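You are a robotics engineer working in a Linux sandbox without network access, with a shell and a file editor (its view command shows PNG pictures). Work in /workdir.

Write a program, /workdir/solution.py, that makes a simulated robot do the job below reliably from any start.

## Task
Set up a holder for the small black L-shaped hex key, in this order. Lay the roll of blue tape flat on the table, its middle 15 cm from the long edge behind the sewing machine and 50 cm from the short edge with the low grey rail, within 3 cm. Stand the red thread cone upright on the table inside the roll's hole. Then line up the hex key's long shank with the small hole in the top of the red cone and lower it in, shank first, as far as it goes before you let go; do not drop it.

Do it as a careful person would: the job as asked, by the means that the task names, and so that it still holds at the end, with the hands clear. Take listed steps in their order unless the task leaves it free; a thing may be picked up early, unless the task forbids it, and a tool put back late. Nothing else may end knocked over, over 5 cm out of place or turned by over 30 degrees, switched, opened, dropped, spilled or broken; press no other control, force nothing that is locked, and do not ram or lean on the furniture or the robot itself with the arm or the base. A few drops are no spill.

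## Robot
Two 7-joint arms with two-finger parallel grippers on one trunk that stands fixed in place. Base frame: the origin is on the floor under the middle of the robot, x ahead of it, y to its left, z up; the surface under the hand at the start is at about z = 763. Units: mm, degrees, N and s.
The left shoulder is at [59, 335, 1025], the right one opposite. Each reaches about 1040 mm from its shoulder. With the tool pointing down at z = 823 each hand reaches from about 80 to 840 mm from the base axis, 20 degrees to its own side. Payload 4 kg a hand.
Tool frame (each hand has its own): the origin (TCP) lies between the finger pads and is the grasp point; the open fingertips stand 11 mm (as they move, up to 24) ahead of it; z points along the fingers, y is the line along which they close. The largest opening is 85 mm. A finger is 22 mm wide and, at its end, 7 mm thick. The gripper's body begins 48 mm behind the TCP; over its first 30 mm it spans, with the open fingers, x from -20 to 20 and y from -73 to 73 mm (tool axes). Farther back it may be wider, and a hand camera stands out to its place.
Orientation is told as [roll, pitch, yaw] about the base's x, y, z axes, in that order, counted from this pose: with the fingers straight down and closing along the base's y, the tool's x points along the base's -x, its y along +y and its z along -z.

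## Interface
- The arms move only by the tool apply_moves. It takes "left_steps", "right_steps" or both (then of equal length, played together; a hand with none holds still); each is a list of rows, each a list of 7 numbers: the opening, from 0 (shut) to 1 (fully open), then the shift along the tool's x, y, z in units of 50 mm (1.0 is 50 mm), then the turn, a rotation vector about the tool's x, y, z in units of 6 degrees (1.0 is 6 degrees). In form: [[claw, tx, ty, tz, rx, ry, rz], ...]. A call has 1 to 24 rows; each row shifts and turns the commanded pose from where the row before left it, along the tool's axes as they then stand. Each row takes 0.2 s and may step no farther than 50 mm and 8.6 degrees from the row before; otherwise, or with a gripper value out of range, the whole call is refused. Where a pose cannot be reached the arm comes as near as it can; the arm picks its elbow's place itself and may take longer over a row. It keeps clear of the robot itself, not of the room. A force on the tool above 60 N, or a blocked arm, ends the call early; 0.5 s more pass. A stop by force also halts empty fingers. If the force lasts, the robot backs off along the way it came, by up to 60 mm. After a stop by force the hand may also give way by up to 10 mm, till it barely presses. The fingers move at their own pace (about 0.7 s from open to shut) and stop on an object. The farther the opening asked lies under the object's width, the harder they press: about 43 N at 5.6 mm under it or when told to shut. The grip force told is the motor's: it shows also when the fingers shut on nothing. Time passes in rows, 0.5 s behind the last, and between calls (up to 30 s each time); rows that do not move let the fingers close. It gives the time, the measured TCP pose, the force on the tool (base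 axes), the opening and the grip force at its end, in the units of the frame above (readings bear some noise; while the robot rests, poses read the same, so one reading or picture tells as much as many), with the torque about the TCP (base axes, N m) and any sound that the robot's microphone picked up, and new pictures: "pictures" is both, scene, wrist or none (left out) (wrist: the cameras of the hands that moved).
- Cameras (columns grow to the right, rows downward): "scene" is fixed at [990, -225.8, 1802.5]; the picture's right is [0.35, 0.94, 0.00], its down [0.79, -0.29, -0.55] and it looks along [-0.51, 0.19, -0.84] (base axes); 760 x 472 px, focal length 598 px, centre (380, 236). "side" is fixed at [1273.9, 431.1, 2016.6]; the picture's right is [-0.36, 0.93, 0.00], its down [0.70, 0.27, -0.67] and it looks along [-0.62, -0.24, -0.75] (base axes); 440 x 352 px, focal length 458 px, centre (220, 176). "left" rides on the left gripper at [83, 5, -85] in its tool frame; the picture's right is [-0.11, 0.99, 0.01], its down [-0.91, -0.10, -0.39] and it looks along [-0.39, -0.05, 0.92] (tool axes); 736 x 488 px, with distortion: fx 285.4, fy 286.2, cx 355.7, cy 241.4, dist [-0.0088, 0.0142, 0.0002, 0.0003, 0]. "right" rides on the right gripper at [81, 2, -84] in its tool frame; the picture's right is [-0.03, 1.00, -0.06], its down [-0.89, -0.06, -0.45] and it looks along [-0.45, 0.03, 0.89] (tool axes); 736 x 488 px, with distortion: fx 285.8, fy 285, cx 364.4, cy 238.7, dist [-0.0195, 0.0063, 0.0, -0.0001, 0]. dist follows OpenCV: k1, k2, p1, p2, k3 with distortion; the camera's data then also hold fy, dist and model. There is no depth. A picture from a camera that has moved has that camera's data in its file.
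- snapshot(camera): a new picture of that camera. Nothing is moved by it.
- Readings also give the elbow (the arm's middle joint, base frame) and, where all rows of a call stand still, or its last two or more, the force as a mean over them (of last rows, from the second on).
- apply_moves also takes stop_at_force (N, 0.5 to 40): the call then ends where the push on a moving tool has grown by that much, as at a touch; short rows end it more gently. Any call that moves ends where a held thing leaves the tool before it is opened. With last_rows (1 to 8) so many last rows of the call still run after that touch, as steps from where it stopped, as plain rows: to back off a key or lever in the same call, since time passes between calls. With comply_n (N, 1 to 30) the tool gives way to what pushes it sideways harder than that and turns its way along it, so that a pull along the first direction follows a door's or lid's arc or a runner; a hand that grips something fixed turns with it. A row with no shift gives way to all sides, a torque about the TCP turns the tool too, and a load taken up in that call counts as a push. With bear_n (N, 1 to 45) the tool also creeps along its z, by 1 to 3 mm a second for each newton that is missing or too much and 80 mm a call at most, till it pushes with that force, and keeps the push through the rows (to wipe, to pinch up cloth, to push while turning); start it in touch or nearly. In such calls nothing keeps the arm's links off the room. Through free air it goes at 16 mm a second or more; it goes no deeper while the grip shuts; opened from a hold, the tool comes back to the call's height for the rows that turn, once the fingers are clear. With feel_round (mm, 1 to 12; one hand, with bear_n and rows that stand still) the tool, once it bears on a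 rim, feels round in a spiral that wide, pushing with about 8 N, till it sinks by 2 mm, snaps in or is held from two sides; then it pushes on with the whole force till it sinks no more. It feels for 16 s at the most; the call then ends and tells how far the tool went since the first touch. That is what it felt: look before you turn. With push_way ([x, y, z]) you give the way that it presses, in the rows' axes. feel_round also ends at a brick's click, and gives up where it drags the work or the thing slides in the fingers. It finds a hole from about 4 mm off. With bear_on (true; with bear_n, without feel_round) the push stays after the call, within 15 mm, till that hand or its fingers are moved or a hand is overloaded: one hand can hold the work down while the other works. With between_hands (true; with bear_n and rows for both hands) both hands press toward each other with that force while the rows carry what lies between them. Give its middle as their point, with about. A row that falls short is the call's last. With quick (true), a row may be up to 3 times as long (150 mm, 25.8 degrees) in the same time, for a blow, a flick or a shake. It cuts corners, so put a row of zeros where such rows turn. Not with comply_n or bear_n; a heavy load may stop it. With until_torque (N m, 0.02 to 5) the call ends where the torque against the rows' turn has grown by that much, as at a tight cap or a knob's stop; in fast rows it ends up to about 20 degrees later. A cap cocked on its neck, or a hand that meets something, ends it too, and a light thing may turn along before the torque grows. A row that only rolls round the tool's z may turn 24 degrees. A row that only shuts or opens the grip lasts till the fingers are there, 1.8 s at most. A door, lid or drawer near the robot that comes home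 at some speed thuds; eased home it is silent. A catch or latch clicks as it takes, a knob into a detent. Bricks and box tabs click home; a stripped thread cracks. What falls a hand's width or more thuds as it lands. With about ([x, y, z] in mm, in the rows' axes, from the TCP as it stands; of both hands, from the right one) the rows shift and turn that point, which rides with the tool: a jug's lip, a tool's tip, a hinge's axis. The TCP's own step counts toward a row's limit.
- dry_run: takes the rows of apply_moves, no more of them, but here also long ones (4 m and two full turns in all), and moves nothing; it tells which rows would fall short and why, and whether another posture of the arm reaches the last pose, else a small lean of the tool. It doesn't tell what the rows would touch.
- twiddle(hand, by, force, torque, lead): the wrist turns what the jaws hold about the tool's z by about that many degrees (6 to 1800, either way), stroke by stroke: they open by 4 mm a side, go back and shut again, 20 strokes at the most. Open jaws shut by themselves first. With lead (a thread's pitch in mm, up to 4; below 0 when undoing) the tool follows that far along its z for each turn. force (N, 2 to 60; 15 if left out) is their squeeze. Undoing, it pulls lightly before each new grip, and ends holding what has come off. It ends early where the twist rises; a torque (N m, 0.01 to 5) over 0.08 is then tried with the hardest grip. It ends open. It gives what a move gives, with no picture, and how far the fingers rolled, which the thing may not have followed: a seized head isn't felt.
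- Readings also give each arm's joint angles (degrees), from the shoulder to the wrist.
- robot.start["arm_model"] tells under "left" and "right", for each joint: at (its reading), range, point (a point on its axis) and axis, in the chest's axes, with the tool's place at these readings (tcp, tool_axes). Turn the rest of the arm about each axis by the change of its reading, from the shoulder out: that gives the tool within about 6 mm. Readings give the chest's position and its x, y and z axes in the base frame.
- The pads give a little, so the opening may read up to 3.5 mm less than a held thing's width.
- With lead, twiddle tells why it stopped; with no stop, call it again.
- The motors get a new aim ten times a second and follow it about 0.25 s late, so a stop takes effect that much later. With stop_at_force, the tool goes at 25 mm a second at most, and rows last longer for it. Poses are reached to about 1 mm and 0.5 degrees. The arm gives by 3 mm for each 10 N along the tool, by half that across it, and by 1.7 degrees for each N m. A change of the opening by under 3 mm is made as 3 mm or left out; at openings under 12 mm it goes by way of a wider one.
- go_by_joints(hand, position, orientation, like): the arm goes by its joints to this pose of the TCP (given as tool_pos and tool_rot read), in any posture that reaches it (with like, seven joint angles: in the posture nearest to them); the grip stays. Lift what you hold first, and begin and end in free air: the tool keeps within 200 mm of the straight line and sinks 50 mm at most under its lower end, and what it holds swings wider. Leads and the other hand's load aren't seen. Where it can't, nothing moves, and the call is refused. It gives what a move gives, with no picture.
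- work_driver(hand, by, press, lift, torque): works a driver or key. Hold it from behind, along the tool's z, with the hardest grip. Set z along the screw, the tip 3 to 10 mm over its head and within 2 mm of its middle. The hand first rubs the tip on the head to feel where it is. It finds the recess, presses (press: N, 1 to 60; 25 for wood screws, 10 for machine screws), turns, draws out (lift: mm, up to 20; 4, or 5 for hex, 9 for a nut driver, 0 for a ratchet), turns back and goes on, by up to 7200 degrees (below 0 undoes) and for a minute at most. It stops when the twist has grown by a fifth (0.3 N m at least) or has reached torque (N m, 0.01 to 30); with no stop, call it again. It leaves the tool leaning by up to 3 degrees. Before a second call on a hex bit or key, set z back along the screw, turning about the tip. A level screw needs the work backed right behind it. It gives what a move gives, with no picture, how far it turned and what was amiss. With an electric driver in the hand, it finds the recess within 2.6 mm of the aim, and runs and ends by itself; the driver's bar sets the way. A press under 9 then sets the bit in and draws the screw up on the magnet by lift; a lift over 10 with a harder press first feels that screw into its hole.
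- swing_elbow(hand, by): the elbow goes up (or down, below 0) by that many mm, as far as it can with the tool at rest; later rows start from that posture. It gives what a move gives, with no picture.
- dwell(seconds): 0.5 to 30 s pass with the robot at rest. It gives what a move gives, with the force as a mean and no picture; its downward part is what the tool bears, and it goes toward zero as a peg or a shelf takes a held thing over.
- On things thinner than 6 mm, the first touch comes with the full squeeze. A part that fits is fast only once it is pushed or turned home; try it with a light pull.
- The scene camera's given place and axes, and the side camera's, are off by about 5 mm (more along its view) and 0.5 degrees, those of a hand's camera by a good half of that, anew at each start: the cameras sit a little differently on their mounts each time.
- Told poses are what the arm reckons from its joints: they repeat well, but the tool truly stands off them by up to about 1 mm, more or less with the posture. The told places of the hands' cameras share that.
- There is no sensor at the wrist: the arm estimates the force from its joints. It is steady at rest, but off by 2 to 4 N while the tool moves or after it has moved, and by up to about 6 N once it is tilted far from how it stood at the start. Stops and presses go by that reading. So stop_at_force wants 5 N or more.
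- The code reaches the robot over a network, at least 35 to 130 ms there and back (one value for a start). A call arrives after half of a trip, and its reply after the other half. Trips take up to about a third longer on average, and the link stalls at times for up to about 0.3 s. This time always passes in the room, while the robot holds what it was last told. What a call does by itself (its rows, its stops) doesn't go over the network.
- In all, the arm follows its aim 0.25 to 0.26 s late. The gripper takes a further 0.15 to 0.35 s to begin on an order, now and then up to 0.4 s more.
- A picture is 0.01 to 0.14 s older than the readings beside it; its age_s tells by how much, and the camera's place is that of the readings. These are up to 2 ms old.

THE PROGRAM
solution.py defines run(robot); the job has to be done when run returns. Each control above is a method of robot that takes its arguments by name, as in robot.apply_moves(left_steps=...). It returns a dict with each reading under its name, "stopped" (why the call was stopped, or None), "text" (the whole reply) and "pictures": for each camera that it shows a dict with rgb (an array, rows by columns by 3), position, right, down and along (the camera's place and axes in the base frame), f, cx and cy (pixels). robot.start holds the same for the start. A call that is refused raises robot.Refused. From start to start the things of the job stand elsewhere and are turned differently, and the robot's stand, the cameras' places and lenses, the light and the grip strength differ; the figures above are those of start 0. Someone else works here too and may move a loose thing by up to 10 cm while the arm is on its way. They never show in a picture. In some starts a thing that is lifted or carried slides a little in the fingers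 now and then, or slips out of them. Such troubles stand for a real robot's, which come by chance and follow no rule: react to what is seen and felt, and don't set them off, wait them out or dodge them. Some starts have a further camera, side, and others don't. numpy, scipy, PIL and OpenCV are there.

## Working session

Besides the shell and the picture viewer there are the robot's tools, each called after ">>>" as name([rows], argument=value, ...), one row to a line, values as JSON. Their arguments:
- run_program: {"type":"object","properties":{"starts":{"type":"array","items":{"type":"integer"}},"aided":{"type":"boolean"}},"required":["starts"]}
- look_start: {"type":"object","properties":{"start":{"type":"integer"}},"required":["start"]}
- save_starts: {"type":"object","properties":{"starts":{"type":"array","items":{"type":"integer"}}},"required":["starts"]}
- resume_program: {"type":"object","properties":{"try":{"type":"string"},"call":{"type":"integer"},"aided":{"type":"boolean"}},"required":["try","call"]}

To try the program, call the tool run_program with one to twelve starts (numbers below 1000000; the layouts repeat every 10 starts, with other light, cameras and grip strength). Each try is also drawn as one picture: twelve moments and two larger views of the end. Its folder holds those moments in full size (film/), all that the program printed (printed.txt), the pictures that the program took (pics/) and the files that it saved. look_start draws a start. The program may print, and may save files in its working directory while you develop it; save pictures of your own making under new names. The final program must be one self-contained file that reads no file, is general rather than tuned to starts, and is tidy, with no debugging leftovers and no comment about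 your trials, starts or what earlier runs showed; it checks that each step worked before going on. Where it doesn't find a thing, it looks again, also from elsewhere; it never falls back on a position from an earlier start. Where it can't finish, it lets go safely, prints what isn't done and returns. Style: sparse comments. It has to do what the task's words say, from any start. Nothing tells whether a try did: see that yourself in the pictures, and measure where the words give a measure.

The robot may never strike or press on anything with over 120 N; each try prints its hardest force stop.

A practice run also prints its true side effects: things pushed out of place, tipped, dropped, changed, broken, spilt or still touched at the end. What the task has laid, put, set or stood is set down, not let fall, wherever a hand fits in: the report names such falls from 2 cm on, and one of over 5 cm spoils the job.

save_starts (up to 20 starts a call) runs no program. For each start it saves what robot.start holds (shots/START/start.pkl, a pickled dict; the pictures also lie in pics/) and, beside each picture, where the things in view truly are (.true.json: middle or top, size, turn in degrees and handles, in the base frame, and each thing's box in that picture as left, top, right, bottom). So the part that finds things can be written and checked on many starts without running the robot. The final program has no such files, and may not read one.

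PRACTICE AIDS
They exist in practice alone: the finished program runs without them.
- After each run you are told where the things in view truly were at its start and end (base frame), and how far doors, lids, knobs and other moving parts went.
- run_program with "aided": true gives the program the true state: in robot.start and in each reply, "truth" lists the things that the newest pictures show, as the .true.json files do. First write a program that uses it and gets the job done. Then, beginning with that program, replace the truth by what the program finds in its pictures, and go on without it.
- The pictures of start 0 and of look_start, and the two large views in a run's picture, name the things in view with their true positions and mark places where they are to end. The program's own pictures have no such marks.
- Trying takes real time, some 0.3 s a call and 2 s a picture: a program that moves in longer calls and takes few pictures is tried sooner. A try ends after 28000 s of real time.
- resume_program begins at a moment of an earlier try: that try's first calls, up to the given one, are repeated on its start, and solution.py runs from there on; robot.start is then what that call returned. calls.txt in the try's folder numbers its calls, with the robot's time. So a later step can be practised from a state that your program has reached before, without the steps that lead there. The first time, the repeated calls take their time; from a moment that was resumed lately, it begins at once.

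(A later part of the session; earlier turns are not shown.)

```bash
cd /workdir; cat dev/p1_base.py dev/p2_view.py
```

```text
"""Sets up the hex key's holder: tape roll to its place, red cone into the roll, key into the cone.

Units are mm, degrees and N, in the base frame. A pose is a pair (position, axes as columns).
"""
from contextlib import suppress
from dataclasses import dataclass, replace
from functools import cache, cached_property, partial
from itertools import islice, product

import cv2
import numpy as np
from scipy.ndimage import binary_dilation, gaussian_filter1d, map_coordinates
from scipy.spatial import cKDTree
from scipy.spatial.transform import Rotation

STEPS = ("laying the roll in its place", "standing the cone in the roll", "lowering the key into the cone")
GOAL_FROM_RAIL_EDGE = 500.0
GOAL_FROM_BACK_EDGE = 150.0
MOST_ROUNDS = 16

ROUGH_TABLE_Z = 760.0
STRIP = (1220.0, 480.0)  # the part of the table behind the sewing machine
# Kept out of, as (from along, from inward, up to height): the work beside the machine, the machine, its thread stand.
FIXTURES = ((0.0, 480.0, 160.0), (470.0, 480.0, 350.0), (1000.0, 250.0, 900.0))
TRAVEL_HEIGHT = 230.0
LEAST_GAP, AMPLE_GAP = 6.0, 30.0
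SWINGS = (0, 20, -20, 40, -40, 60, -60)  # of the elbow, from straight up

FULL_OPENING = 85.0
TOUCH_FORCE, SLIDE_FORCE = 6.0, 9.0
UP = np.array([0.0, 0.0, 1.0])
TOOL_DOWN = np.diag([-1.0, 1.0, -1.0])
NOWHERE = (np.zeros(3), np.eye(3))


class Setback(Exception):
    """A step did not work; the scene has to be looked at again."""


# ---------------------------------------------------------------- geometry

def norm(v):
    return np.linalg.norm(v, axis=-1)


def unit(v):
    v = np.asarray(v, float)
    return v / np.maximum(norm(v), 1e-9)[..., None]


def level(v):
    return np.asarray(v, float) * [1, 1, 0]


def heading(degrees):
    a = np.radians(degrees)
    return np.stack([np.cos(a), np.sin(a), np.zeros_like(a)], -1)


def spin(degrees_vector):
    return Rotation.from_rotvec(degrees_vector, degrees=True).as_matrix()


def angle(a, b):
    return np.degrees(np.arccos(np.clip(unit(a) @ unit(b), -1, 1)))


def turn_between(a, b):
    return np.degrees(np.arctan2(np.cross(a, b)[2], a @ b))


def swing_onto(a, b):
    return spin(unit(np.cross(a, b)) * angle(a, b))


def axes(z, x):
    z = unit(z)
    x = unit(x - z * (x @ z))
    return np.column_stack([x, np.cross(z, x), z])


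def downward(way, lean):
    """Tool axes with the camera on that side, and the fingers leaning that way from straight down."""
    return axes(np.tan(np.radians(lean)) * way - UP, way)


def spokes(axis, count):
    other = heading(0.0) if abs(axis[0]) < 0.8 else heading(90.0)
    return heading(np.arange(count) * 360.0 / count) @ axes(axis, other).T


def tip_reach(opening):
    """How far the fingertips stand ahead of the TCP."""
    return np.interp(opening, [0, 15, 30, 45, 60, 72, 85], [24.2, 24.0, 23.2, 21.4, 18.5, 15.2, 11.0])


# ---------------------------------------------------------------- pictures

class View:
    """A picture with its camera. mount corrects the camera's told place, in its own axes."""

    def __init__(self, picture, mount=(0.0, 0.0, 0.0), weight=1.0):
        self.axes = np.array([picture[k] for k in ("right", "down", "along")], float)
        self.place = np.asarray(picture["position"], float) + np.asarray(mount) @ self.axes
        self.focal = np.array([picture["f"], picture.get("fy", picture["f"])], float)
        self.centre = np.array([picture["cx"], picture["cy"]], float) - 0.5
        self.dist = np.asarray(picture.get("dist", np.zeros(5)), float)
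        self.weight, self.lines = weight, {}
        rgb = cv2.GaussianBlur(np.asarray(picture["rgb"], np.float32), (0, 0), 0.6)
        self.size = np.array(rgb.shape[1::-1])
        some = rgb[::4, ::4].reshape(-1, 3)
        low = some.min(1)
        pale = some[(low >= 0.7 * np.percentile(low, 95)) & (low > 0.55 * some.max(1))]
        self.rgb = rgb / (np.median(pale, 0) if len(pale) else np.float32(180))

    def project(self, points):
        local = (np.asarray(points) - self.place) @ self.axes.T
        depth = np.maximum(local[..., 2], 1.0)
        x, y = local[..., 0] / depth, local[..., 1] / depth
        k1, k2, p1, p2, k3 = self.dist
        r2 = np.minimum(x * x + y * y, 3.2)
        gain = 1 + r2 * (k1 + r2 * (k2 + r2 * k3)) + 2 * np.clip(p1 * y + p2 * x, -0.02, 0.02)
        return np.stack([x * gain + p2 * r2, y * gain + p1 * r2], -1) * self.focal + self.centre

    def on_plane(self, pixel, z):
        ray = np.append((pixel - self.centre) / self.focal, 1.0)
        for _ in range(5):
            ray[:2] += (pixel - self.project(self.place + 100 * ray @ self.axes)) / self.focal
        ray = ray @ self.axes
        return self.place + ray * (z - self.place[2]) / min(ray[2], -1e-3)

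    def covers(self, pixels, margin=2):
        return np.all((pixels >= margin) & (pixels <= self.size - 1 - margin), -1)

    def pixels_per_mm(self, point):
        return self.focal[0] / max((point - self.place) @ self.axes[2], 20.0)

    def seen_at(self, image, points):
        return sample(image, self.project(points), "constant")

    @cached_property
    def bright(self):
        return self.rgb.max(2)

    @cached_property
    def blueness(self):
        r, g, b = np.moveaxis(self.rgb, 2, 0)
        return np.maximum((b - r - np.maximum(g - b, 0)) / (b + r + 0.15), 0)

    @cached_property
    def redness(self):
        r, g, b = np.moveaxis(self.rgb, 2, 0)
        return np.maximum((r - np.maximum(g, b) - np.maximum(g - b, 0)) / (r + g + 0.12), 0.06)

    @cached_property
    def bare(self):
        """1 where the picture looks like the pale table top."""
        low = self.rgb.min(2)
        return ((low > 0.4) & (low > 0.72 * self.bright)).astype(np.float32)

    def dark_lines(self, width):
        """Contrast of dark lines up to that many pixels wide."""
        width = round(width)
        if width not in self.lines:
            beside = closed(self.bright, width)
            self.lines[width] = cv2.GaussianBlur((beside - self.bright) / (beside + 0.1), (0, 0), max(0.3 * width, 0.4))
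        return self.lines[width]


def closed(image, width):
    size = 2 * int(width * 0.6 + 3) + 1
    return cv2.morphologyEx(image, cv2.MORPH_CLOSE, cv2.getStructuringElement(cv2.MORPH_ELLIPSE, (size, size)))


def sample(image, pixels, mode="nearest"):
    return map_coordinates(image, [pixels[..., 1], pixels[..., 0]], order=1, mode=mode)


def peaks(scores):
    """Sub-sample index of the highest value in each row."""
    rows = np.arange(len(scores))
    at = np.clip(scores.argmax(1), 1, scores.shape[1] - 2)
    a, b, c = scores[rows, at - 1], scores[rows, at], scores[rows, at + 1]
    return at + np.clip(0.5 * (c - a) / np.maximum(2 * b - a - c, 1e-9), -1, 1)


def find_edges(view, image, pixels, normals, reach, least):
    """Offsets along the normals to where the image falls off, and which of them count."""
    steps = np.arange(-reach - 2, reach + 2.25, 0.5)
    values = sample(image, pixels[:, None] + normals[:, None] * steps[:, None])
    drop = values[:, :-8] - values[:, 8:]
    rough = steps[4:-4][(drop * (1 - 0.3 * (steps[4:-4] / reach) ** 2)).argmax(1)]
    near = rough[:, None] + np.arange(-4, 4.25, 0.5)
    across = pixels[:, None] + normals[:, None] * near[..., None]
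    colours = np.stack([sample(view.rgb[..., k], across) for k in range(3)], -1)
    change = colours[:, 11] - colours[:, 5]
    slope = (gaussian_filter1d(colours, 1.0, axis=1, order=1) * change[:, None]).sum(-1)
    offsets = rough - 2 + 0.5 * peaks(slope[:, 4:13])
    return offsets, (drop.max(1) > least) & view.covers(pixels, reach)


def find_ridges(view, image, pixels, normals, reach, least):
    steps = np.arange(-reach, reach + 0.25, 0.5)
    values = sample(image, pixels[:, None] + normals[:, None] * steps[:, None])
    offsets = -reach + 0.5 * peaks(values)
    return offsets, (values.max(1) > least) & (abs(offsets) < reach - 0.5) & view.covers(pixels, reach)


@dataclass
class Outline:
    """Model points (by index) to be matched in one view, along normals in its picture."""
    index: np.ndarray
    normals: np.ndarray
    image: np.ndarray
    least: float
    find: object = find_edges
    weight: float = 1.0


def picture_normals(view, points, along, outward):
    pixels = view.project(points)
    normals = unit(view.project(points + along) - pixels)[:, ::-1] * [1, -1]
    side = ((view.project(points + outward) - pixels) * normals).sum(1)
    return normals * np.where(side < 0, -1, 1)[:, None]


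def fit(points_of, outlines_of, views, spread, reaches):
    """Fits a model's parameters (0 at first, with that spread) to its outlines in the views.

    Returns them and, for each view, the share of the outline that lies where the model has it.
    """
    spread = np.asarray(spread, float)
    x = np.zeros(len(spread))
    for reach_mm in reaches:
        points = points_of(x)
        nudged = np.array([points_of(x + 0.01 * step) for step in np.diag(spread)])
        slopes, gaps, weights, owners = [], [], [], []
        for k, view in enumerate(views):
            pixels = view.project(points)
            motion = (view.project(nudged) - pixels) * 100
            reach = float(np.clip(np.ceil(reach_mm * view.pixels_per_mm(points.mean(0))), 3, 40))
            for o in outlines_of(x, view):
                gap, found = o.find(view, o.image, pixels[o.index], o.normals, reach, o.least)
                slopes.append((motion[:, o.index] * o.normals).sum(-1).T)
                gaps.append(gap)
                weights.append(found * o.weight * view.weight)
                owners.append(np.full((len(gap), 2), (k, reach)))
        slopes, gaps, weights, owners = map(np.concatenate, (slopes, gaps, weights, owners))
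        left = gaps
        for share in (0.6, 0.4, 0.25, 0.15, 0.15):
            w = weights / (1 + (left / np.maximum(share * owners[:, 1], 0.8)) ** 2) ** 2
            step = np.linalg.solve(slopes.T * w @ slopes + np.eye(len(x)), slopes.T @ (w * gaps) - x / spread)
            left = gaps - slopes @ step
        x = x + step * spread
    matched = (weights > 0) & (abs(left) < 2.0)
    return x, [matched[owners[:, 0] == k].mean() for k in range(len(views))]


def calibrate(view, tool):
    """The correction to a hand camera's told place, from where its picture shows the open pads."""
    edges = [((9.7, 44.0, 10.8), (9.7, 49.0, 10.8), (1, 0, 0), 10),
             ((6.5, 41.9, 10.8), (-6.0, 41.9, 10.8), (0, -1, 0), 10),
             ((-11.1, 42.6, 5.0), (-11.1, 42.6, -20.0), (0, -1, 0), 14),
             ((9.7, 50.0, 9.5), (9.7, 50.0, 3.0), (0, 1, 0), 5)]
    points, along, outward = (np.concatenate(part) for part in zip(*[
        (np.linspace(a, b, n), np.tile(unit(np.subtract(b, a)), (n, 1)), np.tile(out, (n, 1)))
        for a, b, out, n in edges]))
    points, along, outward = (np.concatenate([p, p * [1, -1, 1]]) @ tool[1].T for p in (points, along, outward))
    points = points + tool[0]
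    dark = -np.log(view.bright + 0.1)
    normals = picture_normals(view, points, along, outward)
    shifts = np.array(list(product(np.arange(-9, 9.1, 0.75), np.arange(-9, 9.1, 0.75), np.arange(-18, 18.1, 1.5))))
    pixels = view.project(points - (shifts @ view.axes)[:, None])
    drop = sample(dark, pixels - 2 * normals) - sample(dark, pixels + 2 * normals)
    rough = shifts[np.clip(drop, -0.1, 0.6).mean(1).argmax()]
    fine, shares = fit(lambda x: points - (rough + x) @ view.axes,
                       lambda x, _: [Outline(np.arange(len(points)), normals, dark, 0.15)],
                       [view], [3, 3, 3], (1, 1))
    return rough + fine, shares[0]
```

```bash
cd /workdir; cat dev/p3_things.py
```

```text
# ---------------------------------------------------------------- the things

def silhouette(view, points, count=60):
    """Indices of the points that lie on their convex outline in the view, and its normals there."""
    pixels = view.project(points)
    hull = cv2.convexHull(pixels.astype(np.float32))[:, 0].astype(float)
    sides = np.roll(hull, -1, 0) - hull
    ends = np.cumsum(norm(sides))
    at = (np.arange(count) + 0.5) * ends[-1] / count
    k = np.searchsorted(ends, at)
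    along = unit(sides[k])
    normals = along[:, ::-1] * [1, -1]
    apart = pixels - (hull[k] + sides[k] - along * (ends[k] - at)[:, None])[:, None]
    merit = (apart * normals[:, None]).sum(-1) - 0.05 * abs((apart * along[:, None]).sum(-1))
    return merit.argmax(1), normals


def circles(radii, heights, count):
    ring = heading(np.arange(count) * 360.0 / count)
    return np.concatenate([ring * r + UP * z for r, z in zip(radii, heights)])


@dataclass(eq=False)
class Thing:
    origin: np.ndarray
    axes: np.ndarray
    size: np.ndarray

    PLAY = (2.0, 8.0, 2.0)  # how far it may turn in the fingers, about the tool's axes

    @cached_property
    def points(self):
        return self.origin + self.shape() @ self.axes.T

    @property
    def axis(self):
        return self.axes[:, 2]

    def carried(self, start, end):
        """The thing after the hand that holds it has gone from one pose to another."""
        turn = end[1] @ start[1].T
        return replace(self, origin=end[0] + turn @ (self.origin - start[0]), axes=turn @ self.axes)

    def pose_like(self, other, pose):
        """The pose that is to this thing what the given pose is to the other."""
        turn = self.axes @ other.axes.T
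        return self.origin + turn @ (pose[0] - other.origin), turn @ pose[1]

    @property
    def foot(self):
        return self.origin

    def set_at(self, spot, turn=0.0):
        """The thing righted, turned about the vertical and with its foot at the spot."""
        return self.carried((self.foot, np.eye(3)), (spot, spin(UP * turn) @ swing_onto(self.axis, UP)))

    def in_hand(self, views, pose):
        """Fitted to the views from several turns in the fingers of the hand that holds it."""
        best = None
        for share in (0.0, 1.5, -1.5, 3.0, -3.0):
            turn = spin(share * max(self.PLAY) * pose[1][:, np.argmax(self.PLAY)])
            found = self.carried(pose, (pose[0], turn @ pose[1])).refined(
                views, (5, 1.5, 5), self.PLAY, reaches=(12, 8, 5, 3, 2), about=backed(pose, -15))
            if best is None or sum(found[1]) > sum(best[1]) + 0.03:
                best = found
            if min(best[1]) > 0.6:
                break
        return best

    def refined(self, views, shift, tilt=0.01, size=0.01, reaches=(6, 3, 2), about=None):
        """Fitted to the views, with the given freedom along and around the axes of the pose about."""
        pivot, frame = about or (self.origin, np.eye(3))

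        def varied(x):
            turn = spin(frame @ x[3:6])
            return replace(self, origin=pivot + frame @ x[:3] + turn @ (self.origin - pivot),
                           axes=turn @ self.axes, size=self.size + x[6:])

        spread = np.concatenate([np.ones(3) * shift, np.ones(3) * tilt, np.ones(len(self.size)) * size])
        x, shares = fit(lambda x: varied(x).points, lambda x, view: varied(x).outlines(view), views, spread, reaches)
        return varied(x), shares

    def inner_edge(self, view, image, least, count):
        """The outline of a hole in the top: the last points of the shape."""
        index = np.arange(len(self.points))[-count:]
        rim = self.points[index]
        inward = unit(rim.mean(0) - rim)
        return Outline(index, picture_normals(view, rim, np.cross(self.axis, inward), inward), image, least)


class Roll(Thing):
    """The origin is the middle of its underside, the size its outer radius."""
    NAME, WIDTH, OPENING, LIFT = "roll", 18.0, 45.0, 18.0
    CORE, HOLE, HEIGHT = 0.728, 0.675, 0.445  # as shares of the radius

    @property
    def radius(self):
        return self.size[0]

    @property
    def top(self):
        return self.origin + self.axis * self.HEIGHT * self.radius

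    def shape(self):
        side = circles([1, 1, 1], np.linspace(0, self.HEIGHT, 3), 90)
        return np.concatenate([side, circles([self.CORE], [self.HEIGHT], 60)]) * self.radius

    def outlines(self, view):
        return [Outline(*silhouette(view, self.points[:-60]), view.blueness, 0.1, weight=0.5),
                self.inner_edge(view, view.blueness, 0.1, 60)]

    def surrounds(self, thing):
        return norm(level(thing.origin - self.origin)) < 0.3 * self.radius

    def hides(self, view, points):
        rays, depths = view.place - points, self.top[2] - points[:, 2]
        passed = points + rays * np.linspace(0, depths / rays[:, 2], 6)[..., None]
        radii = norm(level(passed - self.origin)) / self.radius
        return (depths > 0) & ((radii > self.HOLE - 0.03) & (radii < 1.03)).any(0)

    def grasps(self):
        """Costs and poses for taking it by its wall."""
        found = []
        for way, side, lean in product(spokes(UP, 18), (1, -1), (0, 15, 25, -15)):
            frame = downward(way, lean)
            tips = self.origin + side * (1 + self.HOLE) / 2 * self.radius * frame[:, 1]
            found.append((abs(lean), backed((tips + UP * (9 + 0.18 * abs(lean)), frame), tip_reach(self.OPENING))))
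        return found


@dataclass(eq=False)
class Cone(Thing):
    """The origin is the middle of its foot, the size its height."""
    roll: Roll = None

    NAME, WIDTH, OPENING, LIFT = "red cone", 46.0, 72.0, 38.0
    HEIGHT = 118.0

    @property
    def top(self):
        return self.origin + self.axis * self.size[0]

    @property
    def upright(self):
        return angle(self.axis, UP) < 14

    def shape(self):
        heights = np.concatenate([[8.0], np.linspace(11, 106, 14), [108.0]])
        thread = circles(np.interp(heights, [8, 11, 106, 108], [31.5, 33.0, 21.5, 20.0]), heights, 60)
        return np.concatenate([thread, circles([9.0], [self.HEIGHT], 24)]) * self.size[0] / self.HEIGHT

    def outlines(self, view):
        index, normals = silhouette(view, self.points[:-24])
        shown = ~self.roll.hides(view, self.points[index]) if self.roll else slice(None)
        found = [Outline(index[shown], normals[shown], view.redness, 0.08)]
        if angle(view.place - self.top, self.axis) < 60 and view.pixels_per_mm(self.top) > 0.9:
            found.append(self.inner_edge(view, np.log(view.rgb.min(2) + 0.15), 0.15, 24))
        return found

    def grasps(self):
        if angle(self.axis, UP) < 45:
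            tilt = swing_onto(UP, self.axis)
            return [(abs(lean), (self.top - 13 * self.axis, tilt @ downward(way, lean)))
                    for way, lean in product(spokes(UP, 18), (0, 15, 30, 45, -15))]
        footward, place = unit(level(-self.axis)), self.origin + 80 * self.axis + 7 * UP
        return [(45 - lean, (place, downward(side * footward, side * lean)))
                for side, lean in product((1, -1), (45, 30, 15, 0))]


class Key(Thing):
    """The origin is its corner, the size how far the shank reaches along x and the short arm along y (either way)."""
    NAME, WIDTH, OPENING, LIFT = "hex key", 3.0, 20.0, 18.0
    LENGTHS = (93.5, 34.5)
    PLAY = (10.0, 2.0, 1.0)
    FOOTING = 16.5  # how much of the short arm stays on the table when the rest juts over the edge
    BITE = 10.0  # how far the fingertips then reach past it

    @property
    def shank(self):
        return self.axes[:, 0]

    @property
    def arm(self):
        return self.axes[:, 1] * np.sign(self.size[1])

    @property
    def tip(self):
        return self.origin + self.shank * self.size[0]

    @property
    def foot(self):
        return self.origin + self.shank * 35 - UP * self.WIDTH / 2

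    def hung_at(self, corner, way):
        """The key with its shank straight down and its short arm pointing that way."""
        return replace(self, origin=corner, axes=axes(np.cross(way, UP) * np.sign(self.size[1]), -UP))

    def press(self, point, turn, lean=0):
        """The pose with the shut fingertips on a point of it, and the camera turned that far from shank to short arm."""
        frame = downward(heading(turn) @ [self.shank, self.arm, UP], lean)
        return backed((point + UP + 11 * np.sign(lean) * frame[:, 0], frame), tip_reach(0))

    def corner_presses(self):
        return [(0.3 * abs(turn + 45), self.press(self.origin + 4 * (self.shank + self.arm), turn))
                for turn in (-10, -25, -45, -70, -90, -110)]

    def shank_presses(self):
        return [(along + 0.2 * abs(turn) + 4 * abs(lean), self.press(self.origin + along * self.shank, turn, lean))
                for along, turn, lean in product((35, 55, 78), range(-135, 181, 45), (0, -20, 20))
                if not (lean and abs(turn) == 90)]

    def arm_grasps(self, clear):
        """By the end of the short arm, with the fingers that far clear of the corner."""
        tips = self.origin + (clear + 11) * self.arm - UP * self.BITE
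        return [(cost, backed((tips, downward(side * self.arm, 0)), tip_reach(self.OPENING)))
                for cost, side in ((0, -1), (40, 1))]

    def shape(self):
        shank, arm = np.diag([*self.size, 0])[:2]
        return np.concatenate([np.outer(np.linspace(0.08, 0.94, 24), shank),
                               np.outer(np.linspace(0.2, 0.88, 10), arm), [shank, arm]])

    def outlines(self, view):
        lines = view.dark_lines(self.WIDTH * view.pixels_per_mm(self.points.mean(0)))
        ways = np.array([self.shank] * 24 + [self.arm] * 10 + [self.shank, self.arm])
        along = unit(view.project(self.points + ways) - view.project(self.points))
        return [Outline(np.arange(34), along[:34, ::-1] * [1, -1], lines, 0.1, find_ridges),
                Outline(np.arange(34, 36), along[34:], lines, 0.08, weight=2.0)]


@dataclass(eq=False)
class Table:
    """corner: where the back edge meets the rail's edge; along runs down the back edge, inward away from it."""
    corner: np.ndarray
    inward: np.ndarray
    edge: float = 0.0  # how far inward of that line the back edge was last seen from close by

    @property
    def along(self):
        return np.cross(UP, self.inward)

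    @property
    def z(self):
        return self.corner[2]

    def point(self, along, inward, height=0.0):
        return self.corner + np.stack(np.broadcast_arrays(along, inward, height), -1) @ [self.along, self.inward, UP]

    def local(self, points):
        return (points - self.corner) @ np.column_stack([self.along, self.inward, UP])

    def under(self, point):
        return level(point) + UP * self.z

    def on_strip(self, points, margin=0.0):
        place = self.local(points)[..., :2]
        return np.all((place >= margin) & (place <= np.array(STRIP) - margin), -1)


def floor_plan(z, step):
    x, y = np.meshgrid(np.arange(0, 1400, step), np.arange(-1000, 1000, step))
    return np.stack([x, y, np.full(x.shape, z)], -1)


def locate_roll(views, z, z_spread, table=None):
    """Looks for a blue ring with a hole that is not blue."""
    step = 4.0
    grid = floor_plan(z + 24, step)
    radius = np.hypot(*np.mgrid[-24:25, -24:25]) * step
    ring, hole, around = (radius > 42) & (radius < 53), radius < 30, (radius > 82) & (radius < 94)
    pattern = (ring / ring.sum() - hole / hole.sum() - 0.5 * around / around.sum()).astype(np.float32)
    votes = sum(np.maximum(cv2.filter2D(v.seen_at(np.float32(v.blueness > 0.14), grid), -1, pattern) - 0.2, 0)
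                for v in views)
    if table:
        votes = votes * table.on_strip(grid)
    if votes.max() < 0.3:
        return None
    roll = Roll(grid.reshape(-1, 3)[votes.argmax()] - UP * 24, np.eye(3), np.array([56.0]))
    roll, shares = roll.refined(views, (15, 15, z_spread), size=5, reaches=(14, 10, 6, 4))
    return roll if max(shares) > 0.4 else None


def locate_table(views, roll):
    """Finds the back edge, which the roll lies near, and the short edge at its rail end."""
    if not roll:
        return None
    step, inside = 3.0, roll.origin
    grid = floor_plan(inside[2], step)
    places, normals, weights = [], [], []
    for view in views:
        low = view.rgb.min(2)
        light = cv2.GaussianBlur(view.seen_at(np.minimum(low, 1.0), grid), (0, 0), 1.0)
        slope = np.stack([cv2.Sobel(light, cv2.CV_32F, 1, 0), cv2.Sobel(light, cv2.CV_32F, 0, 1)], -1)
        edge = cv2.Canny(*(np.int16(s * 500) for s in np.moveaxis(slope, 2, 0)), 120, 180, L2gradient=True) > 0
        place, normal = grid[edge], np.pad(unit(slope[edge]), ((0, 0), (0, 1)))
        keep = view.covers(view.project(place - 12 * normal))
        keep &= view.seen_at(low, place - 12 * normal) < 0.72 * view.seen_at(low, place + 12 * normal)
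        for depth in (12, 30, 60):
            keep &= view.seen_at(view.bare, place + depth * normal) > 0.5
        place, normal = place[keep], normal[keep]
        from_outside = ((view.place - place) * normal).sum(1) < 0
        sharpness = norm(view.project(place + normal) - view.project(place))
        places.append(place)
        normals.append(normal)
        weights.append(np.where(from_outside, 0.3, 1.0) * sharpness * np.sqrt(view.weight))
    places, normals, weights = map(np.concatenate, (places, normals, weights))

    def best_line(way, usable, farthest):
        depth = (inside - places) @ way
        facing = usable & (normals @ way > 0.95)
        votes = np.histogram(depth[facing], np.arange(0, farthest, 3.0), weights=weights[facing] ** 0.3)[0]
        votes = np.convolve(votes, [0.3, 0.6, 0.9, 1, 0.9, 0.6, 0.3], "same")
        return votes.max(), facing & (abs(depth - 3.0 * votes.argmax() - 1.5) < 12)

    inward = max(heading(np.arange(-100, 100, 0.5)), key=lambda way: best_line(way, True, STRIP[1])[0])
    _, back = best_line(inward, True, STRIP[1])
    if back.sum() * step < 400:
        return None
    middle = np.average(places[back], 0, weights[back])
    along = np.cross(UP, inward)
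    lean = np.polyfit((places[back] - middle) @ along, (places[back] - middle) @ inward, 1, w=weights[back])[0]
    inward = unit(inward - lean * along)
    along, depth = np.cross(UP, inward), (places - middle) @ inward
    _, side = best_line(along, (depth > 10) & (depth < 260), STRIP[0])
    if side.sum() * step < 100:
        return None
    return Table(middle + along * np.average((places[side] - middle) @ along, weights=weights[side] ** 2), inward)


def locate_edge(view, table, near):
    """How far inward of the table's line the back edge shows beside a point; None if it does not show."""
    points = table.point(table.local(near)[0] + np.linspace(-70, 70, 40), 0)
    outline = Outline(np.arange(len(points)), picture_normals(view, points, table.along, -table.inward),
                      np.log(view.rgb.min(2) + 0.1), 0.15)
    x, shares = fit(lambda x: points + np.outer(x[0] + x[1] * np.linspace(-1, 1, len(points)), table.inward),
                    lambda x, _: [outline], [view], [5, 1], (10, 5, 3))
    return x[0] if shares[0] > 0.3 and table.local(view.place)[1] > 0 else None


def red_overlap(cone, views):
    """How well the cone's thread covers what is red around it, summed over the views."""
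    total = 0.0
    for view in views:
        pixels = view.project(cone.points[:-24:4])
        if view.covers(pixels).mean() < 0.5:
            continue
        margin = 15 * view.pixels_per_mm(cone.origin)
        low = np.maximum(pixels.min(0) - margin, 0).astype(int)
        high = np.minimum(pixels.max(0) + margin, view.size).astype(int)
        red = view.redness[low[1]:high[1], low[0]:high[0]] > 0.17
        model = cv2.fillConvexPoly(np.zeros(red.shape, np.uint8), cv2.convexHull(np.int32(pixels - low + 0.5)), 1) > 0
        total += ((red & model).sum() / max((red | model).sum(), 1)) ** 2
    return total


def locate_cone(views, table, roll):
    """Tries the cone, standing and lying, at each red patch over the table."""
    guesses = []
    for view in views:
        red = cv2.morphologyEx(np.uint8(view.redness > 0.2), cv2.MORPH_OPEN, np.ones((3, 3), np.uint8))
        _, _, stats, middles = cv2.connectedComponentsWithStats(red)
        for area, pixel in zip(stats[1:, cv2.CC_STAT_AREA], middles[1:]):
            standing, lying = view.on_plane(pixel, table.z + 52), view.on_plane(pixel, table.z + 29)
            if table.on_strip(standing, -20) and 900 < area / view.pixels_per_mm(standing) ** 2 < 16000:
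                guesses.append((standing, UP))
                guesses += [(lying, unit(way - 0.12 * UP)) for way in heading(np.arange(0, 360, 20.0))]
    cones = [Cone(middle - 52 * axis, axes(axis, spokes(axis, 1)[0]), np.array([Cone.HEIGHT]), roll)
             for middle, axis in guesses]
    if not cones:
        return None
    cone = max(cones, key=lambda c: red_overlap(c, views))
    cone, _ = cone.refined(views, (15, 15, 8), 12, reaches=(16, 12, 8, 5, 4))
    if cone.upright and cone.origin[2] < table.z + 15:
        cone = replace(cone, origin=table.under(cone.origin + 52 * cone.axis), axes=np.eye(3))
    cone, shares = cone.refined(views, (5, 5, 0.5), reaches=(5, 3))
    return cone if max(shares) > 0.45 else None


def key_in_view(view, table, area):
    """The best dark stroke of the shank's length in an area of the table, as a key, and its contrast."""
    step = 1.5
    grid = table.point(*np.meshgrid(*(np.arange(low, high, step) for low, high in area.T)), Key.WIDTH / 2)
    seen = view.covers(view.project(grid), 6)
    if not seen.any():
        return None, 0.0
    width = Key.WIDTH * view.pixels_per_mm(grid[seen][norm(grid[seen] - view.place).argmin()])
    on_table = seen & (view.seen_at(cv2.erode(closed(view.bare, width), np.ones((3, 3), np.uint8)), grid) > 0.5)
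    plan = np.minimum(view.seen_at(view.dark_lines(width), grid), 0.45) * on_table
    plan = cv2.GaussianBlur(cv2.dilate(plan, np.ones((3, 3), np.uint8)), (0, 0), 0.7) - cv2.blur(plan, (15, 15))
    middles = np.argwhere(plan > 0.08)[:, ::-1]
    if not len(middles):
        return None, 0.0
    middles = middles[::len(middles) // 2500 + 1]

    def mean_along(image, starts, ways, first, last):
        cells = np.int32(starts[..., None, :] + ways[..., None, :] * np.linspace(first, last, 6)[:, None] / step + 0.5)
        return image[np.clip(cells[..., 1], 0, len(image) - 1), np.clip(cells[..., 0], 0, image.shape[1] - 1)].mean(-1)

    ways = heading(np.arange(0, 180, 2.5))[:, :2]
    parts = np.array([mean_along(plan, middles[:, None], ways, *span)
                      for span in ((-41, -16), (-12, 12), (16, 41), (-74, -54), (54, 74))])
    scores = 0.5 * (parts[:3].mean(0) + parts[:3].min(0)) - np.maximum(parts[3:].max(0), 0)
    best = np.unravel_index(scores.argmax(), scores.shape)
    middle, way, contrast = middles[best[0]], ways[best[1]], scores[best]
    guessed = np.where(on_table, plan, 0.4 * contrast)
    corner, shank, arm = max(((middle - end * way * half / step, end * way, side * way[::-1] * [1, -1])
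                              for end, side, half in product((1, -1), (1, -1), np.arange(39, 56, step))),
                             key=lambda o: mean_along(guessed, o[0], o[2], 8, 30))
    contrast += 0.5 * mean_along(guessed, corner, arm, 8, 30)
    shank, arm = (way @ [table.along, table.inward] for way in (shank, arm))
    size = np.multiply(Key.LENGTHS, [1, np.cross(shank, arm)[2]])
    return Key(table.point(*(area[0] + corner * step), Key.WIDTH / 2), axes(UP, shank), size), contrast


def locate_key(views, table, near=None):
    area = np.array([(20.0, -40.0), STRIP])
    if near is not None:
        area = np.clip(table.local(near)[:2] + [[-220], [220]], *area)
    found = [(*key_in_view(view, table, area), view) for view in views]
    found = sorted((f for f in found if f[1] > 0.1), key=lambda f: -f[1])
    for key, _, view in found:
        if sum(contrast for other, contrast, _ in found if norm(other.foot - key.foot) < 35) > 0.3:
            key, shares = key.refined([view], (5, 5, 0.01), (0.01, 0.01, 4), 2, reaches=(8, 6, 4))
            if shares[0] > 0.55:
                return key
    return None


def key_on_rim(views, cone):
    """Whether all views show the key's short arm standing out over the top of the cone."""
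    ways = spokes(UP, 72)[:, None, None]
    points = (cone.top + UP * Key.WIDTH / 2 + ways * np.linspace(8, 28, 9)[:, None]
              + np.cross(UP, ways) * np.arange(-6, 7, 2.0)[:, None, None])
    contrasts = []
    for view in views:
        lines = cv2.dilate(view.dark_lines(Key.WIDTH * view.pixels_per_mm(cone.top)), np.ones((3, 3), np.uint8))
        contrasts.append(np.percentile(view.seen_at(lines, points), 25, axis=-1))
    return np.min(contrasts, 0).max() > 0.2


def locate_clutter(views, table, things):
    """Points that fill whatever else stands on the table, as far as no view sees past them."""
    grid = table.point(*np.mgrid[20:STRIP[0]:10, 20:STRIP[1]:10, 2:Cone.HEIGHT:10])
    shown, free = np.zeros((2, *grid.shape[:3]), bool)
    for view in views:
        bare = closed(view.bare, 3)
        strange = np.uint8(bare < 0.5)
        fingers = slice(int(view.centre[1]), None)
        strange[fingers] &= view.bright[fingers] > 0.4
        for thing in things:
            outline = cv2.convexHull(np.int32(view.project(thing.points)))
            cv2.polylines(cv2.fillConvexPoly(strange, outline, 0), [outline], True, 0, 13)
        shown |= view.seen_at(np.float32(strange), grid) > 0.5
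        free |= view.seen_at(bare, grid) > 0.5
    ground = cv2.morphologyEx(np.uint8(shown & ~free)[..., 0].copy(), cv2.MORPH_OPEN, np.ones((3, 3), np.uint8))
    filled = binary_dilation(ground > 0)[..., None] & binary_dilation(np.logical_and.accumulate(~free, 2))
    return grid[filled]
```

```bash
cd /workdir; cat dev/p4_kin.py dev/p5_arms.py; cat dev/build.sh dev/common.py dev/ed.py
```

```text
# ---------------------------------------------------------------- the arms' kinematics

def line(start, end, step=30.0, turn_step=7.0, long_way=False):
    """Evenly spaced poses after start, up to end."""
    turn = Rotation.from_matrix(end[1] @ start[1].T).as_rotvec(degrees=True)
    if long_way:
        turn = turn - 360 * unit(turn)
    count = int(max(1, np.ceil(norm(end[0] - start[0]) / step), np.ceil(norm(turn) / turn_step)))
    shares = np.arange(1, count + 1)[:, None] / count
    return list(zip(start[0] + shares * (end[0] - start[0]), spin(shares * turn) @ start[1]))


def route(poses, step=30.0, turn_step=7.0):
    return [pose for a, b in zip(poses, poses[1:]) for pose in line(a, b, step, turn_step)]


def shifted(pose, by):
    return pose[0] + by, pose[1]


def backed(pose, by):
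    return shifted(pose, -by * pose[1][:, 2])


def apart(a, b):
    """The distance between two poses, a degree counting as a millimetre."""
    return max(norm(a[0] - b[0]), np.degrees(Rotation.from_matrix(a[1].T @ b[1]).magnitude()))


def nearest(grasps, pose):
    return min((grasp for _, grasp in grasps), key=partial(apart, pose), default=NOWHERE)


def zyz_angles(matrix, branch):
    return [np.arctan2(branch * matrix[1, 2], branch * matrix[0, 2]), branch * np.arccos(np.clip(matrix[2, 2], -1, 1)),
            np.arctan2(branch * matrix[2, 1], -branch * matrix[2, 0])]


class Chain:
    """One arm's joints, turned back to where they all read zero and the arm points straight up."""

    def __init__(self, start, side):
        model = start["arm_model"][side]
        chest = np.array(start["chest axes"], float)
        points = np.array([*model["point"], model["tcp"]]) @ chest + start["chest position"]
        ways = unit(np.array([*model["axis"], *model["tool_axes"]]) @ chest)
        for k, reading in enumerate(model["at"]):
            back = spin(-reading * ways[k]).T
            points[k + 1:] = (points[k + 1:] - points[k]) @ back + points[k]
            ways[k + 1:] = ways[k + 1:] @ back
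        self.base, self.links = points[0], np.diff(points, axis=0)
        self.ways, self.tool = ways[:7], axes(ways[9], ways[7])
        self.crosses = np.cross(np.eye(3), self.ways[:, None])
        self.shoulder = level(points[0]) + UP * points[1, 2]
        self.upper, self.fore, self.hand = np.diff(points[1::2, 2])
        self.limits = np.array(model["range"], float).T
        self.limits[0, 3] = 18.0  # the elbow stays bent

    def forward(self, joints):
        """The tool's pose, a point on each joint's axis, and these axes."""
        a = np.radians(joints)[:, None, None]
        turns = np.eye(3) + np.sin(a) * self.crosses + (1 - np.cos(a)) * (self.crosses @ self.crosses)
        frame, points, ways = np.eye(3), [self.base], []
        for turn, link, way in zip(turns, self.links, self.ways):
            frame = frame @ turn
            ways.append(frame @ way)
            points.append(points[-1] + frame @ link)
        return (points[-1], frame @ self.tool), np.array(points[:7]), np.array(ways)

    def slack(self, joints):
        """The room to the nearest limit; the elbow's bend needs less, as it follows from the pose alone."""
        return (np.minimum(joints - self.limits[0], self.limits[1] - joints) * [1, 1, 1, 2.5, 1, 1, 1]).min()

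    def postures(self, pose, swings=(0.0,)):
        """Joint angles for a pose, with the elbow swung by the given angles from straight up."""
        reach = backed(pose, self.hand)[0] - self.shoulder
        out = (self.upper ** 2 - self.fore ** 2 + reach @ reach) / (2 * norm(reach))
        if abs(out) >= self.upper:
            return []
        way, found = unit(reach), []
        for swing in swings:
            rise = spin(way * swing) @ axes(way, UP)[:, 0]
            upper = way * out + rise * np.sqrt(self.upper ** 2 - out ** 2)
            hinge = np.cross(rise, way)
            shoulder, elbow = (axes(link, np.cross(hinge, link)) for link in (upper, reach - upper))
            first = min((zyz_angles(shoulder, branch) for branch in (1, -1)), key=lambda q: abs(q[2]))
            for branch in (1, -1):
                last = zyz_angles(elbow.T @ pose[1] @ self.tool.T, branch)
                joints = np.array([*np.degrees(first), angle(upper, reach - upper), *np.degrees(last)])
                found.append(joints * np.sign(self.ways.sum(1)))
        return [joints for joints in found if self.slack(joints) > 5]

    def track(self, joints, poses, slack=3.0):
        """Joint angles along the poses with the least joint motion; None if they run into a limit."""
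        found = []
        for position, frame in poses:
            for _ in range(6):
                (tcp, tool), points, ways = self.forward(joints)
                error = np.concatenate([position - tcp, 100 * np.cross(tool.T, frame.T).sum(0)])
                if norm(error) < 2:
                    break
                slopes = np.vstack([np.cross(ways, tcp - points).T, 200 * ways.T])
                joints = joints + np.degrees(slopes.T @ np.linalg.solve(slopes @ slopes.T + 25 * np.eye(6), error))
            else:
                return None
            if self.slack(joints) < slack:
                return None
            found.append(joints)
        return found


# ---------------------------------------------------------------- the arms

class Arm:
    """One arm with its gripper and camera. readings is shared with the other arm."""

    def __init__(self, robot, side, readings):
        self.robot, self.side, self.readings = robot, side, readings
        self.chain = Chain(robot.start, side)
        self.opening = FULL_OPENING
        self.load = None  # what it holds, in the tool's frame
        self.mount, self.mount_share = np.zeros(3), 0.6
        self.first_view = self.view_of(robot.start["pictures"][side])
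        position, frame = self.pose
        self.eye, self.gaze = (self.first_view.place - position) @ frame, self.first_view.axes[2] @ frame

    def reading(self, name):
        return np.array(self.readings[f"{self.side}_{name}"], float)

    @property
    def pose(self):
        turn = Rotation.from_euler("xyz", self.reading("tool_rot"), degrees=True)
        return self.reading("tool_pos"), turn.as_matrix() @ TOOL_DOWN

    @property
    def joints(self):
        return self.reading("joint angles")

    @property
    def held(self):
        return self.load.carried(NOWHERE, self.pose)

    @property
    def loaded(self):
        return self.load is not None and self.reading("grip_width") > 0.35 * self.load.WIDTH

    def hold(self, thing):
        self.load = thing.carried(self.pose, NOWHERE)

    def view_of(self, picture):
        if self.mount_share < 0.8 and self.reading("grip_width") > FULL_OPENING - 1:
            mount, share = calibrate(View(picture), self.pose)
            if share > self.mount_share:
                self.mount, self.mount_share = mount, share
        return View(picture, self.mount)

    def look(self):
        return self.view_of(self.robot.snapshot(camera=self.side)["pictures"][self.side])

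    def looking(self, place, target):
        """The pose in which the camera looks from a place at a target."""
        outward = level(target - self.chain.shoulder)
        frame = axes(target - place, outward) @ axes(self.gaze, heading(0.0)).T
        return place - frame @ self.eye, frame

    def call(self, control, **arguments):
        try:
            self.readings.update(control(**arguments))
        except self.robot.Refused as refusal:
            raise Setback(f"the {self.side} arm refused a move: {refusal}") from None
        return self.readings["stopped"]

    def follow(self, poses, **options):
        for first in range(0, len(poses), 24):
            part = [self.pose, *poses[first:first + 24]]
            rows = [[self.opening / FULL_OPENING, *(b[0] - a[0]) @ a[1] / 50,
                     *Rotation.from_matrix(a[1].T @ b[1]).as_rotvec(degrees=True) / 6] for a, b in zip(part, part[1:])]
            stopped = self.call(self.robot.apply_moves, **{f"{self.side}_steps": np.array(rows).tolist()}, **options)
            if stopped:
                return stopped
        return None

    def expect_at(self, pose, stopped):
        if stopped or apart(self.pose, pose) > 8:
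            raise Setback(f"the {self.side} hand did not get where it was sent: {stopped or 'out of reach'}")

    def move(self, *poses, step=30.0, **options):
        self.expect_at(poses[-1], self.follow(route([self.pose, *poses], step), **options))

    def move_joints(self, pose, joints):
        angles = Rotation.from_matrix(pose[1] @ TOOL_DOWN).as_euler("xyz", degrees=True)
        self.expect_at(pose, self.call(self.robot.go_by_joints, hand=self.side, position=pose[0].tolist(),
                                       orientation=angles.tolist(), like=joints.tolist()))

    def feel(self, pose, step, expected=0.0):
        """Goes toward a pose till it touches, and returns how far short it ended.

        A stop that comes sooner than expected is tried again, as the force reading is noisy.
        """
        for _ in range(4):
            before = self.pose
            stopped = self.follow(line(before, pose, step, 2.0), stop_at_force=TOUCH_FORCE)
            if not stopped or "as was asked" not in stopped:
                self.expect_at(pose, stopped)
                return 0.0
            if apart(self.pose, pose) < expected or apart(self.pose, before) < 2:
                break
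        return apart(self.pose, pose)

    def grip(self, opening):
        self.opening = opening
        self.follow([self.pose] * 3)

    def let_go(self, opening):
        self.load = None
        self.grip(opening)


def hand_spheres(opening):
    """Spheres (x, y, z, radius, in the tool's frame) that wrap the fingers, the gripper, its camera and the wrist."""
    half, tip = opening / 2, tip_reach(opening)
    finger = np.array([*((x, half + 5, tip - back, 7) for x in (-5, 5) for back in (7, 19, 31)),
                       *np.linspace((0, half + 12, tip - 48, 18), (0, 52, -62, 22), 3)])
    body = [*((0, 0, z, 45) for z in range(-90, -280, -45)), (88, 0, -98, 35), (55, 0, -125, 30), (50, 0, -175, 45)]
    return np.concatenate([finger, finger * [1, -1, 1, 1], body])


def in_poses(points, poses):
    return np.array([position + points @ frame.T for position, frame in poses])


def crowding(gap):
    return np.maximum(AMPLE_GAP - gap, 0)


class Space:
    """The room that one arm has, between the things on the table and the rest of the robot."""
    LINK_RADIUS = 50.0

    def __init__(self, table, obstacles, chain, other_chain, other_joints):
        self.table, self.chain = table, chain
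        pose, points, _ = other_chain.forward(other_joints)
        robot = [in_poses(hand_spheres(FULL_OPENING)[:, :3], [pose])[0],
                 np.linspace(points[1], points[3], 12), np.linspace(points[3], points[5], 10),
                 np.linspace(chain.shoulder - 280 * UP, chain.shoulder, 8), np.linspace(700 * UP, 1800 * UP, 25)]
        self.robot, self.obstacles = cKDTree(np.concatenate(robot)), cKDTree(obstacles)

    def gaps(self, centres, radii):
        places = self.table.local(centres)
        reach = np.max(radii) + AMPLE_GAP
        return np.min([self.obstacles.query(centres, distance_upper_bound=reach)[0],
                       self.robot.query(centres, distance_upper_bound=reach + self.LINK_RADIUS)[0] - self.LINK_RADIUS,
                       *(((fixture - places) * [1, 1, -1]).max(-1) for fixture in FIXTURES),
                       STRIP[0] - places[..., 0]], 0) - radii

    def hand_gaps(self, poses, opening, load=None):
        spheres = hand_spheres(opening)
        if load:
            spheres = np.concatenate([spheres, np.pad(load.points[::len(load.points) // 75 + 1], ((0, 0), (0, 1)))])
        centres, radii = in_poses(spheres[:, :3], poses), spheres[:, 3]
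        places = self.table.local(centres)
        in_table = (places[..., 2] - radii < -4) & (places[..., 1] + radii > self.table.edge)
        return np.where(in_table, 0, self.gaps(centres, radii)).min(1)

    def track(self, joints, poses, slack=8.0):
        """The joint angles at the last pose, if the arm gets through all of them with its forearm clear."""
        path = self.chain.track(joints, poses, slack)
        if path is None:
            return None
        points = np.array([self.chain.forward(joints)[1] for joints in path[::-3]])
        forearm = np.linspace(points[:, 3], points[:, 5], 6)
        clear = min(self.gaps(forearm, self.LINK_RADIUS).min(), forearm[..., 2].min() - self.table.z - self.LINK_RADIUS)
        return path[-1] if clear > 2 * slack else None

    def passage(self, start, end, opening, load, long_way=False):
        """The best clear way for the hand and its load: straight, round a side, or else over the top."""
        poses = [start, *line(start, end, 25.0, 12.0, long_way)]
        ramp = np.clip((0.5 - abs(np.linspace(-0.5, 0.5, len(poses)))) / 0.35, 0, 1)[:, None]
        side = np.cross(UP, unit(level(end[0] - start[0])))
        sliding = load.carried(NOWHERE, end).foot[2] < self.table.z + 5
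        detours = [(0, 0 * ramp)] + [(400 + rise, UP * rise + 0 * ramp) for rise in (70, 130, 180) if not sliding]
        for offset in (sign * size for size in range(30, 170 if sliding else 250, 35) for sign in (1, -1)):
            detours += [(0.3 * abs(offset), side * offset * ramp), (0.6 * abs(offset), side * offset + 0 * ramp)]
        best, least = None, np.inf
        for cost, offsets in sorted(detours, key=lambda detour: detour[0]):
            if cost > least:
                break
            way = route([start, *map(shifted, poses, offsets), end], 26.0, 13.0)
            gaps = self.hand_gaps(way, opening, load)
            overhang = np.maximum(60 - self.table.local(np.array([p for p, _ in way]))[:, :2].min(1), 0)
            if sliding and overhang.max() > overhang[[0, -1]].max() + 1:
                continue
            cost += 3 * crowding(gaps).max() + 3 * crowding(gaps).mean() + 8 * overhang.mean()
            if gaps.min() > min(LEAST_GAP, gaps[0] - 1) and cost < least:
                best, least = way, cost
        return best

    def ways(self, start, load, endings):
        """Clear ways to carry the load from start through one of the endings, with that ending."""
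        opening = load.WIDTH
        for ending in endings:
            if not all(self.chain.postures(pose, SWINGS[:5]) for pose in ending):
                continue
            if self.hand_gaps(route(ending), load.OPENING).min() < LEAST_GAP:
                continue
            gaps = self.hand_gaps([start, ending[0], *route(ending[:-1])], opening, load)
            if gaps.min() < min(LEAST_GAP, gaps[0] - 1):
                continue
            far_turn = Rotation.from_matrix(ending[0][1] @ start[1].T).magnitude() > np.radians(110)
            for long_way in (False, True)[:1 + far_turn]:
                way = self.passage(start, ending[0], opening, load, long_way)
                if way:
                    yield way, ending


#!/bin/sh
cd /workdir
cat dev/p[0-9]_*.py > solution.py
[ "$1" = final ] || cat dev/tail.py $1 >> solution.py
python -m py_compile solution.py && wc -l solution.py
import pickle,time,glob,json,sys
sys.path.insert(0,'dev')
from mont import mont
for f in sorted(glob.glob('dev/p[0-9]_*.py')): exec(compile(open(f).read(),f,'exec'))
np.set_printoptions(precision=2,suppress=True,linewidth=160)
def tool(d,h): return np.array(d[h+'_tool_pos']), Rotation.from_euler('xyz', d[h + '_tool_rot'], degrees=True).as_matrix() @ TOOL_DOWN
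def start(s): return pickle.load(open(f'shots/{s}/start.pkl','rb'))
def mounts(d): return {h:calibrate(View(d["pictures"][h]),tool(d,h))[0] for h in ('left','right')}
def truth(s):
    T={}
    for f in glob.glob(f'shots/{s}/pics/*.true.json'):
        for o in json.load(open(f))['things']: T[o['name']]=o
    return T
def true_things(T):
    leaf=T["table's back leaf"]; U=heading(leaf['yaw']);V=np.cross(U,UP); goal=leaf['top']-110*U+11*V
    tb=Table(goal-500*U-150*V,V)
    k=T['hex key'];kx=heading(k['yaw']);ky=np.cross(UP,kx);kc=k['centre']+kx*46-ky*16.5
    return tb,{Roll:Roll(tb.under(T['masking tape']['centre']),np.eye(3),np.array([T['masking tape']['size'][0]/2])),
      Cone:Cone(tb.under(T['red thread cone']['centre']),np.eye(3),np.array([118.])),
      Key:Key(tb.under(kc)+1.5*UP,axes(UP,-kx),np.array(Key.LENGTHS)*[1,-1])}
class Run:
        s.path=path if path.startswith('runs') else glob.glob('runs/'+path)[0]
        s.log=pickle.load(open(s.path+'/log.pkl','rb'))
        s.M={h:calibrate(View(s.pic(0,h)),tool(s.log[0][2],h))[0] for h in ('left','right')}
        s.snaps=[(i,e[1]['camera']) for i,e in enumerate(s.log) if e[0]=='snapshot']
    def pic(s,i,c=None):
        c=c or s.log[i][1]['camera']
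        if i==0: f=f'{s.path}/pics/000_{c}.png'
        else:
            fs=sorted((f for f in glob.glob(s.path+'/pics/*.png') if '/000_' not in f),key=lambda f:int(f.split('/')[-1].split('_')[0]))
            f=fs[[k for k,_ in s.snaps].index(i)]; assert c in f
        return dict(s.log[i][2]['pictures'][c],rgb=cv2.imread(f)[...,::-1].copy())
    def view(s,i): return View(s.pic(i),s.M[s.log[i][1]['camera']])
    def state(s,i):
        while s.log[i][0]=='snapshot' or isinstance(s.log[i][2],str): i-=1
        return s.log[i][2]
    def pose(s,i,h=None): return tool(s.state(i),h or s.log[i][1]['camera'])
    def truth(s,i):
        T={}
        for e in s.log[:i+1]:
            if not isinstance(e[2],str):
                for x in e[2].get('truth') or []: T[x['name']]=x
        return T
def overlay(pic,view,things,scale=3,box=None):
    px=np.concatenate([view.project(t.points) for t in things])
    lo,hi=box or (np.maximum(px.min(0)-30,0).astype(int),np.minimum(px.max(0)+30,view.size).astype(int))
    im=cv2.resize(np.ascontiguousarray(pic[lo[1]:hi[1],lo[0]:hi[0],::-1]),None,fx=scale,fy=scale,interpolation=cv2.INTER_CUBIC)
    for t,col in zip(things,[(0,255,0),(0,255,255),(255,255,0),(255,0,255)]):
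        for o in t.outlines(view):
            for q in view.project(t.points[o.index]): cv2.circle(im,tuple(np.int32((q-lo+0.5)*scale)),1,col,-1)
    return im
def gray(a,lo,hi): return np.repeat(np.uint8(np.clip((a-lo)/(hi-lo),0,1)*255)[...,None],3,2)
def sub(f, a, b, n=1):
    f = [x for x in __import__('glob').glob(f'/workdir/dev/{f}*.py')][0]
    s = open(f).read()
    assert s.count(a) == n, (f, s.count(a), a)
    open(f, 'w').write(s.replace(a, b))
```

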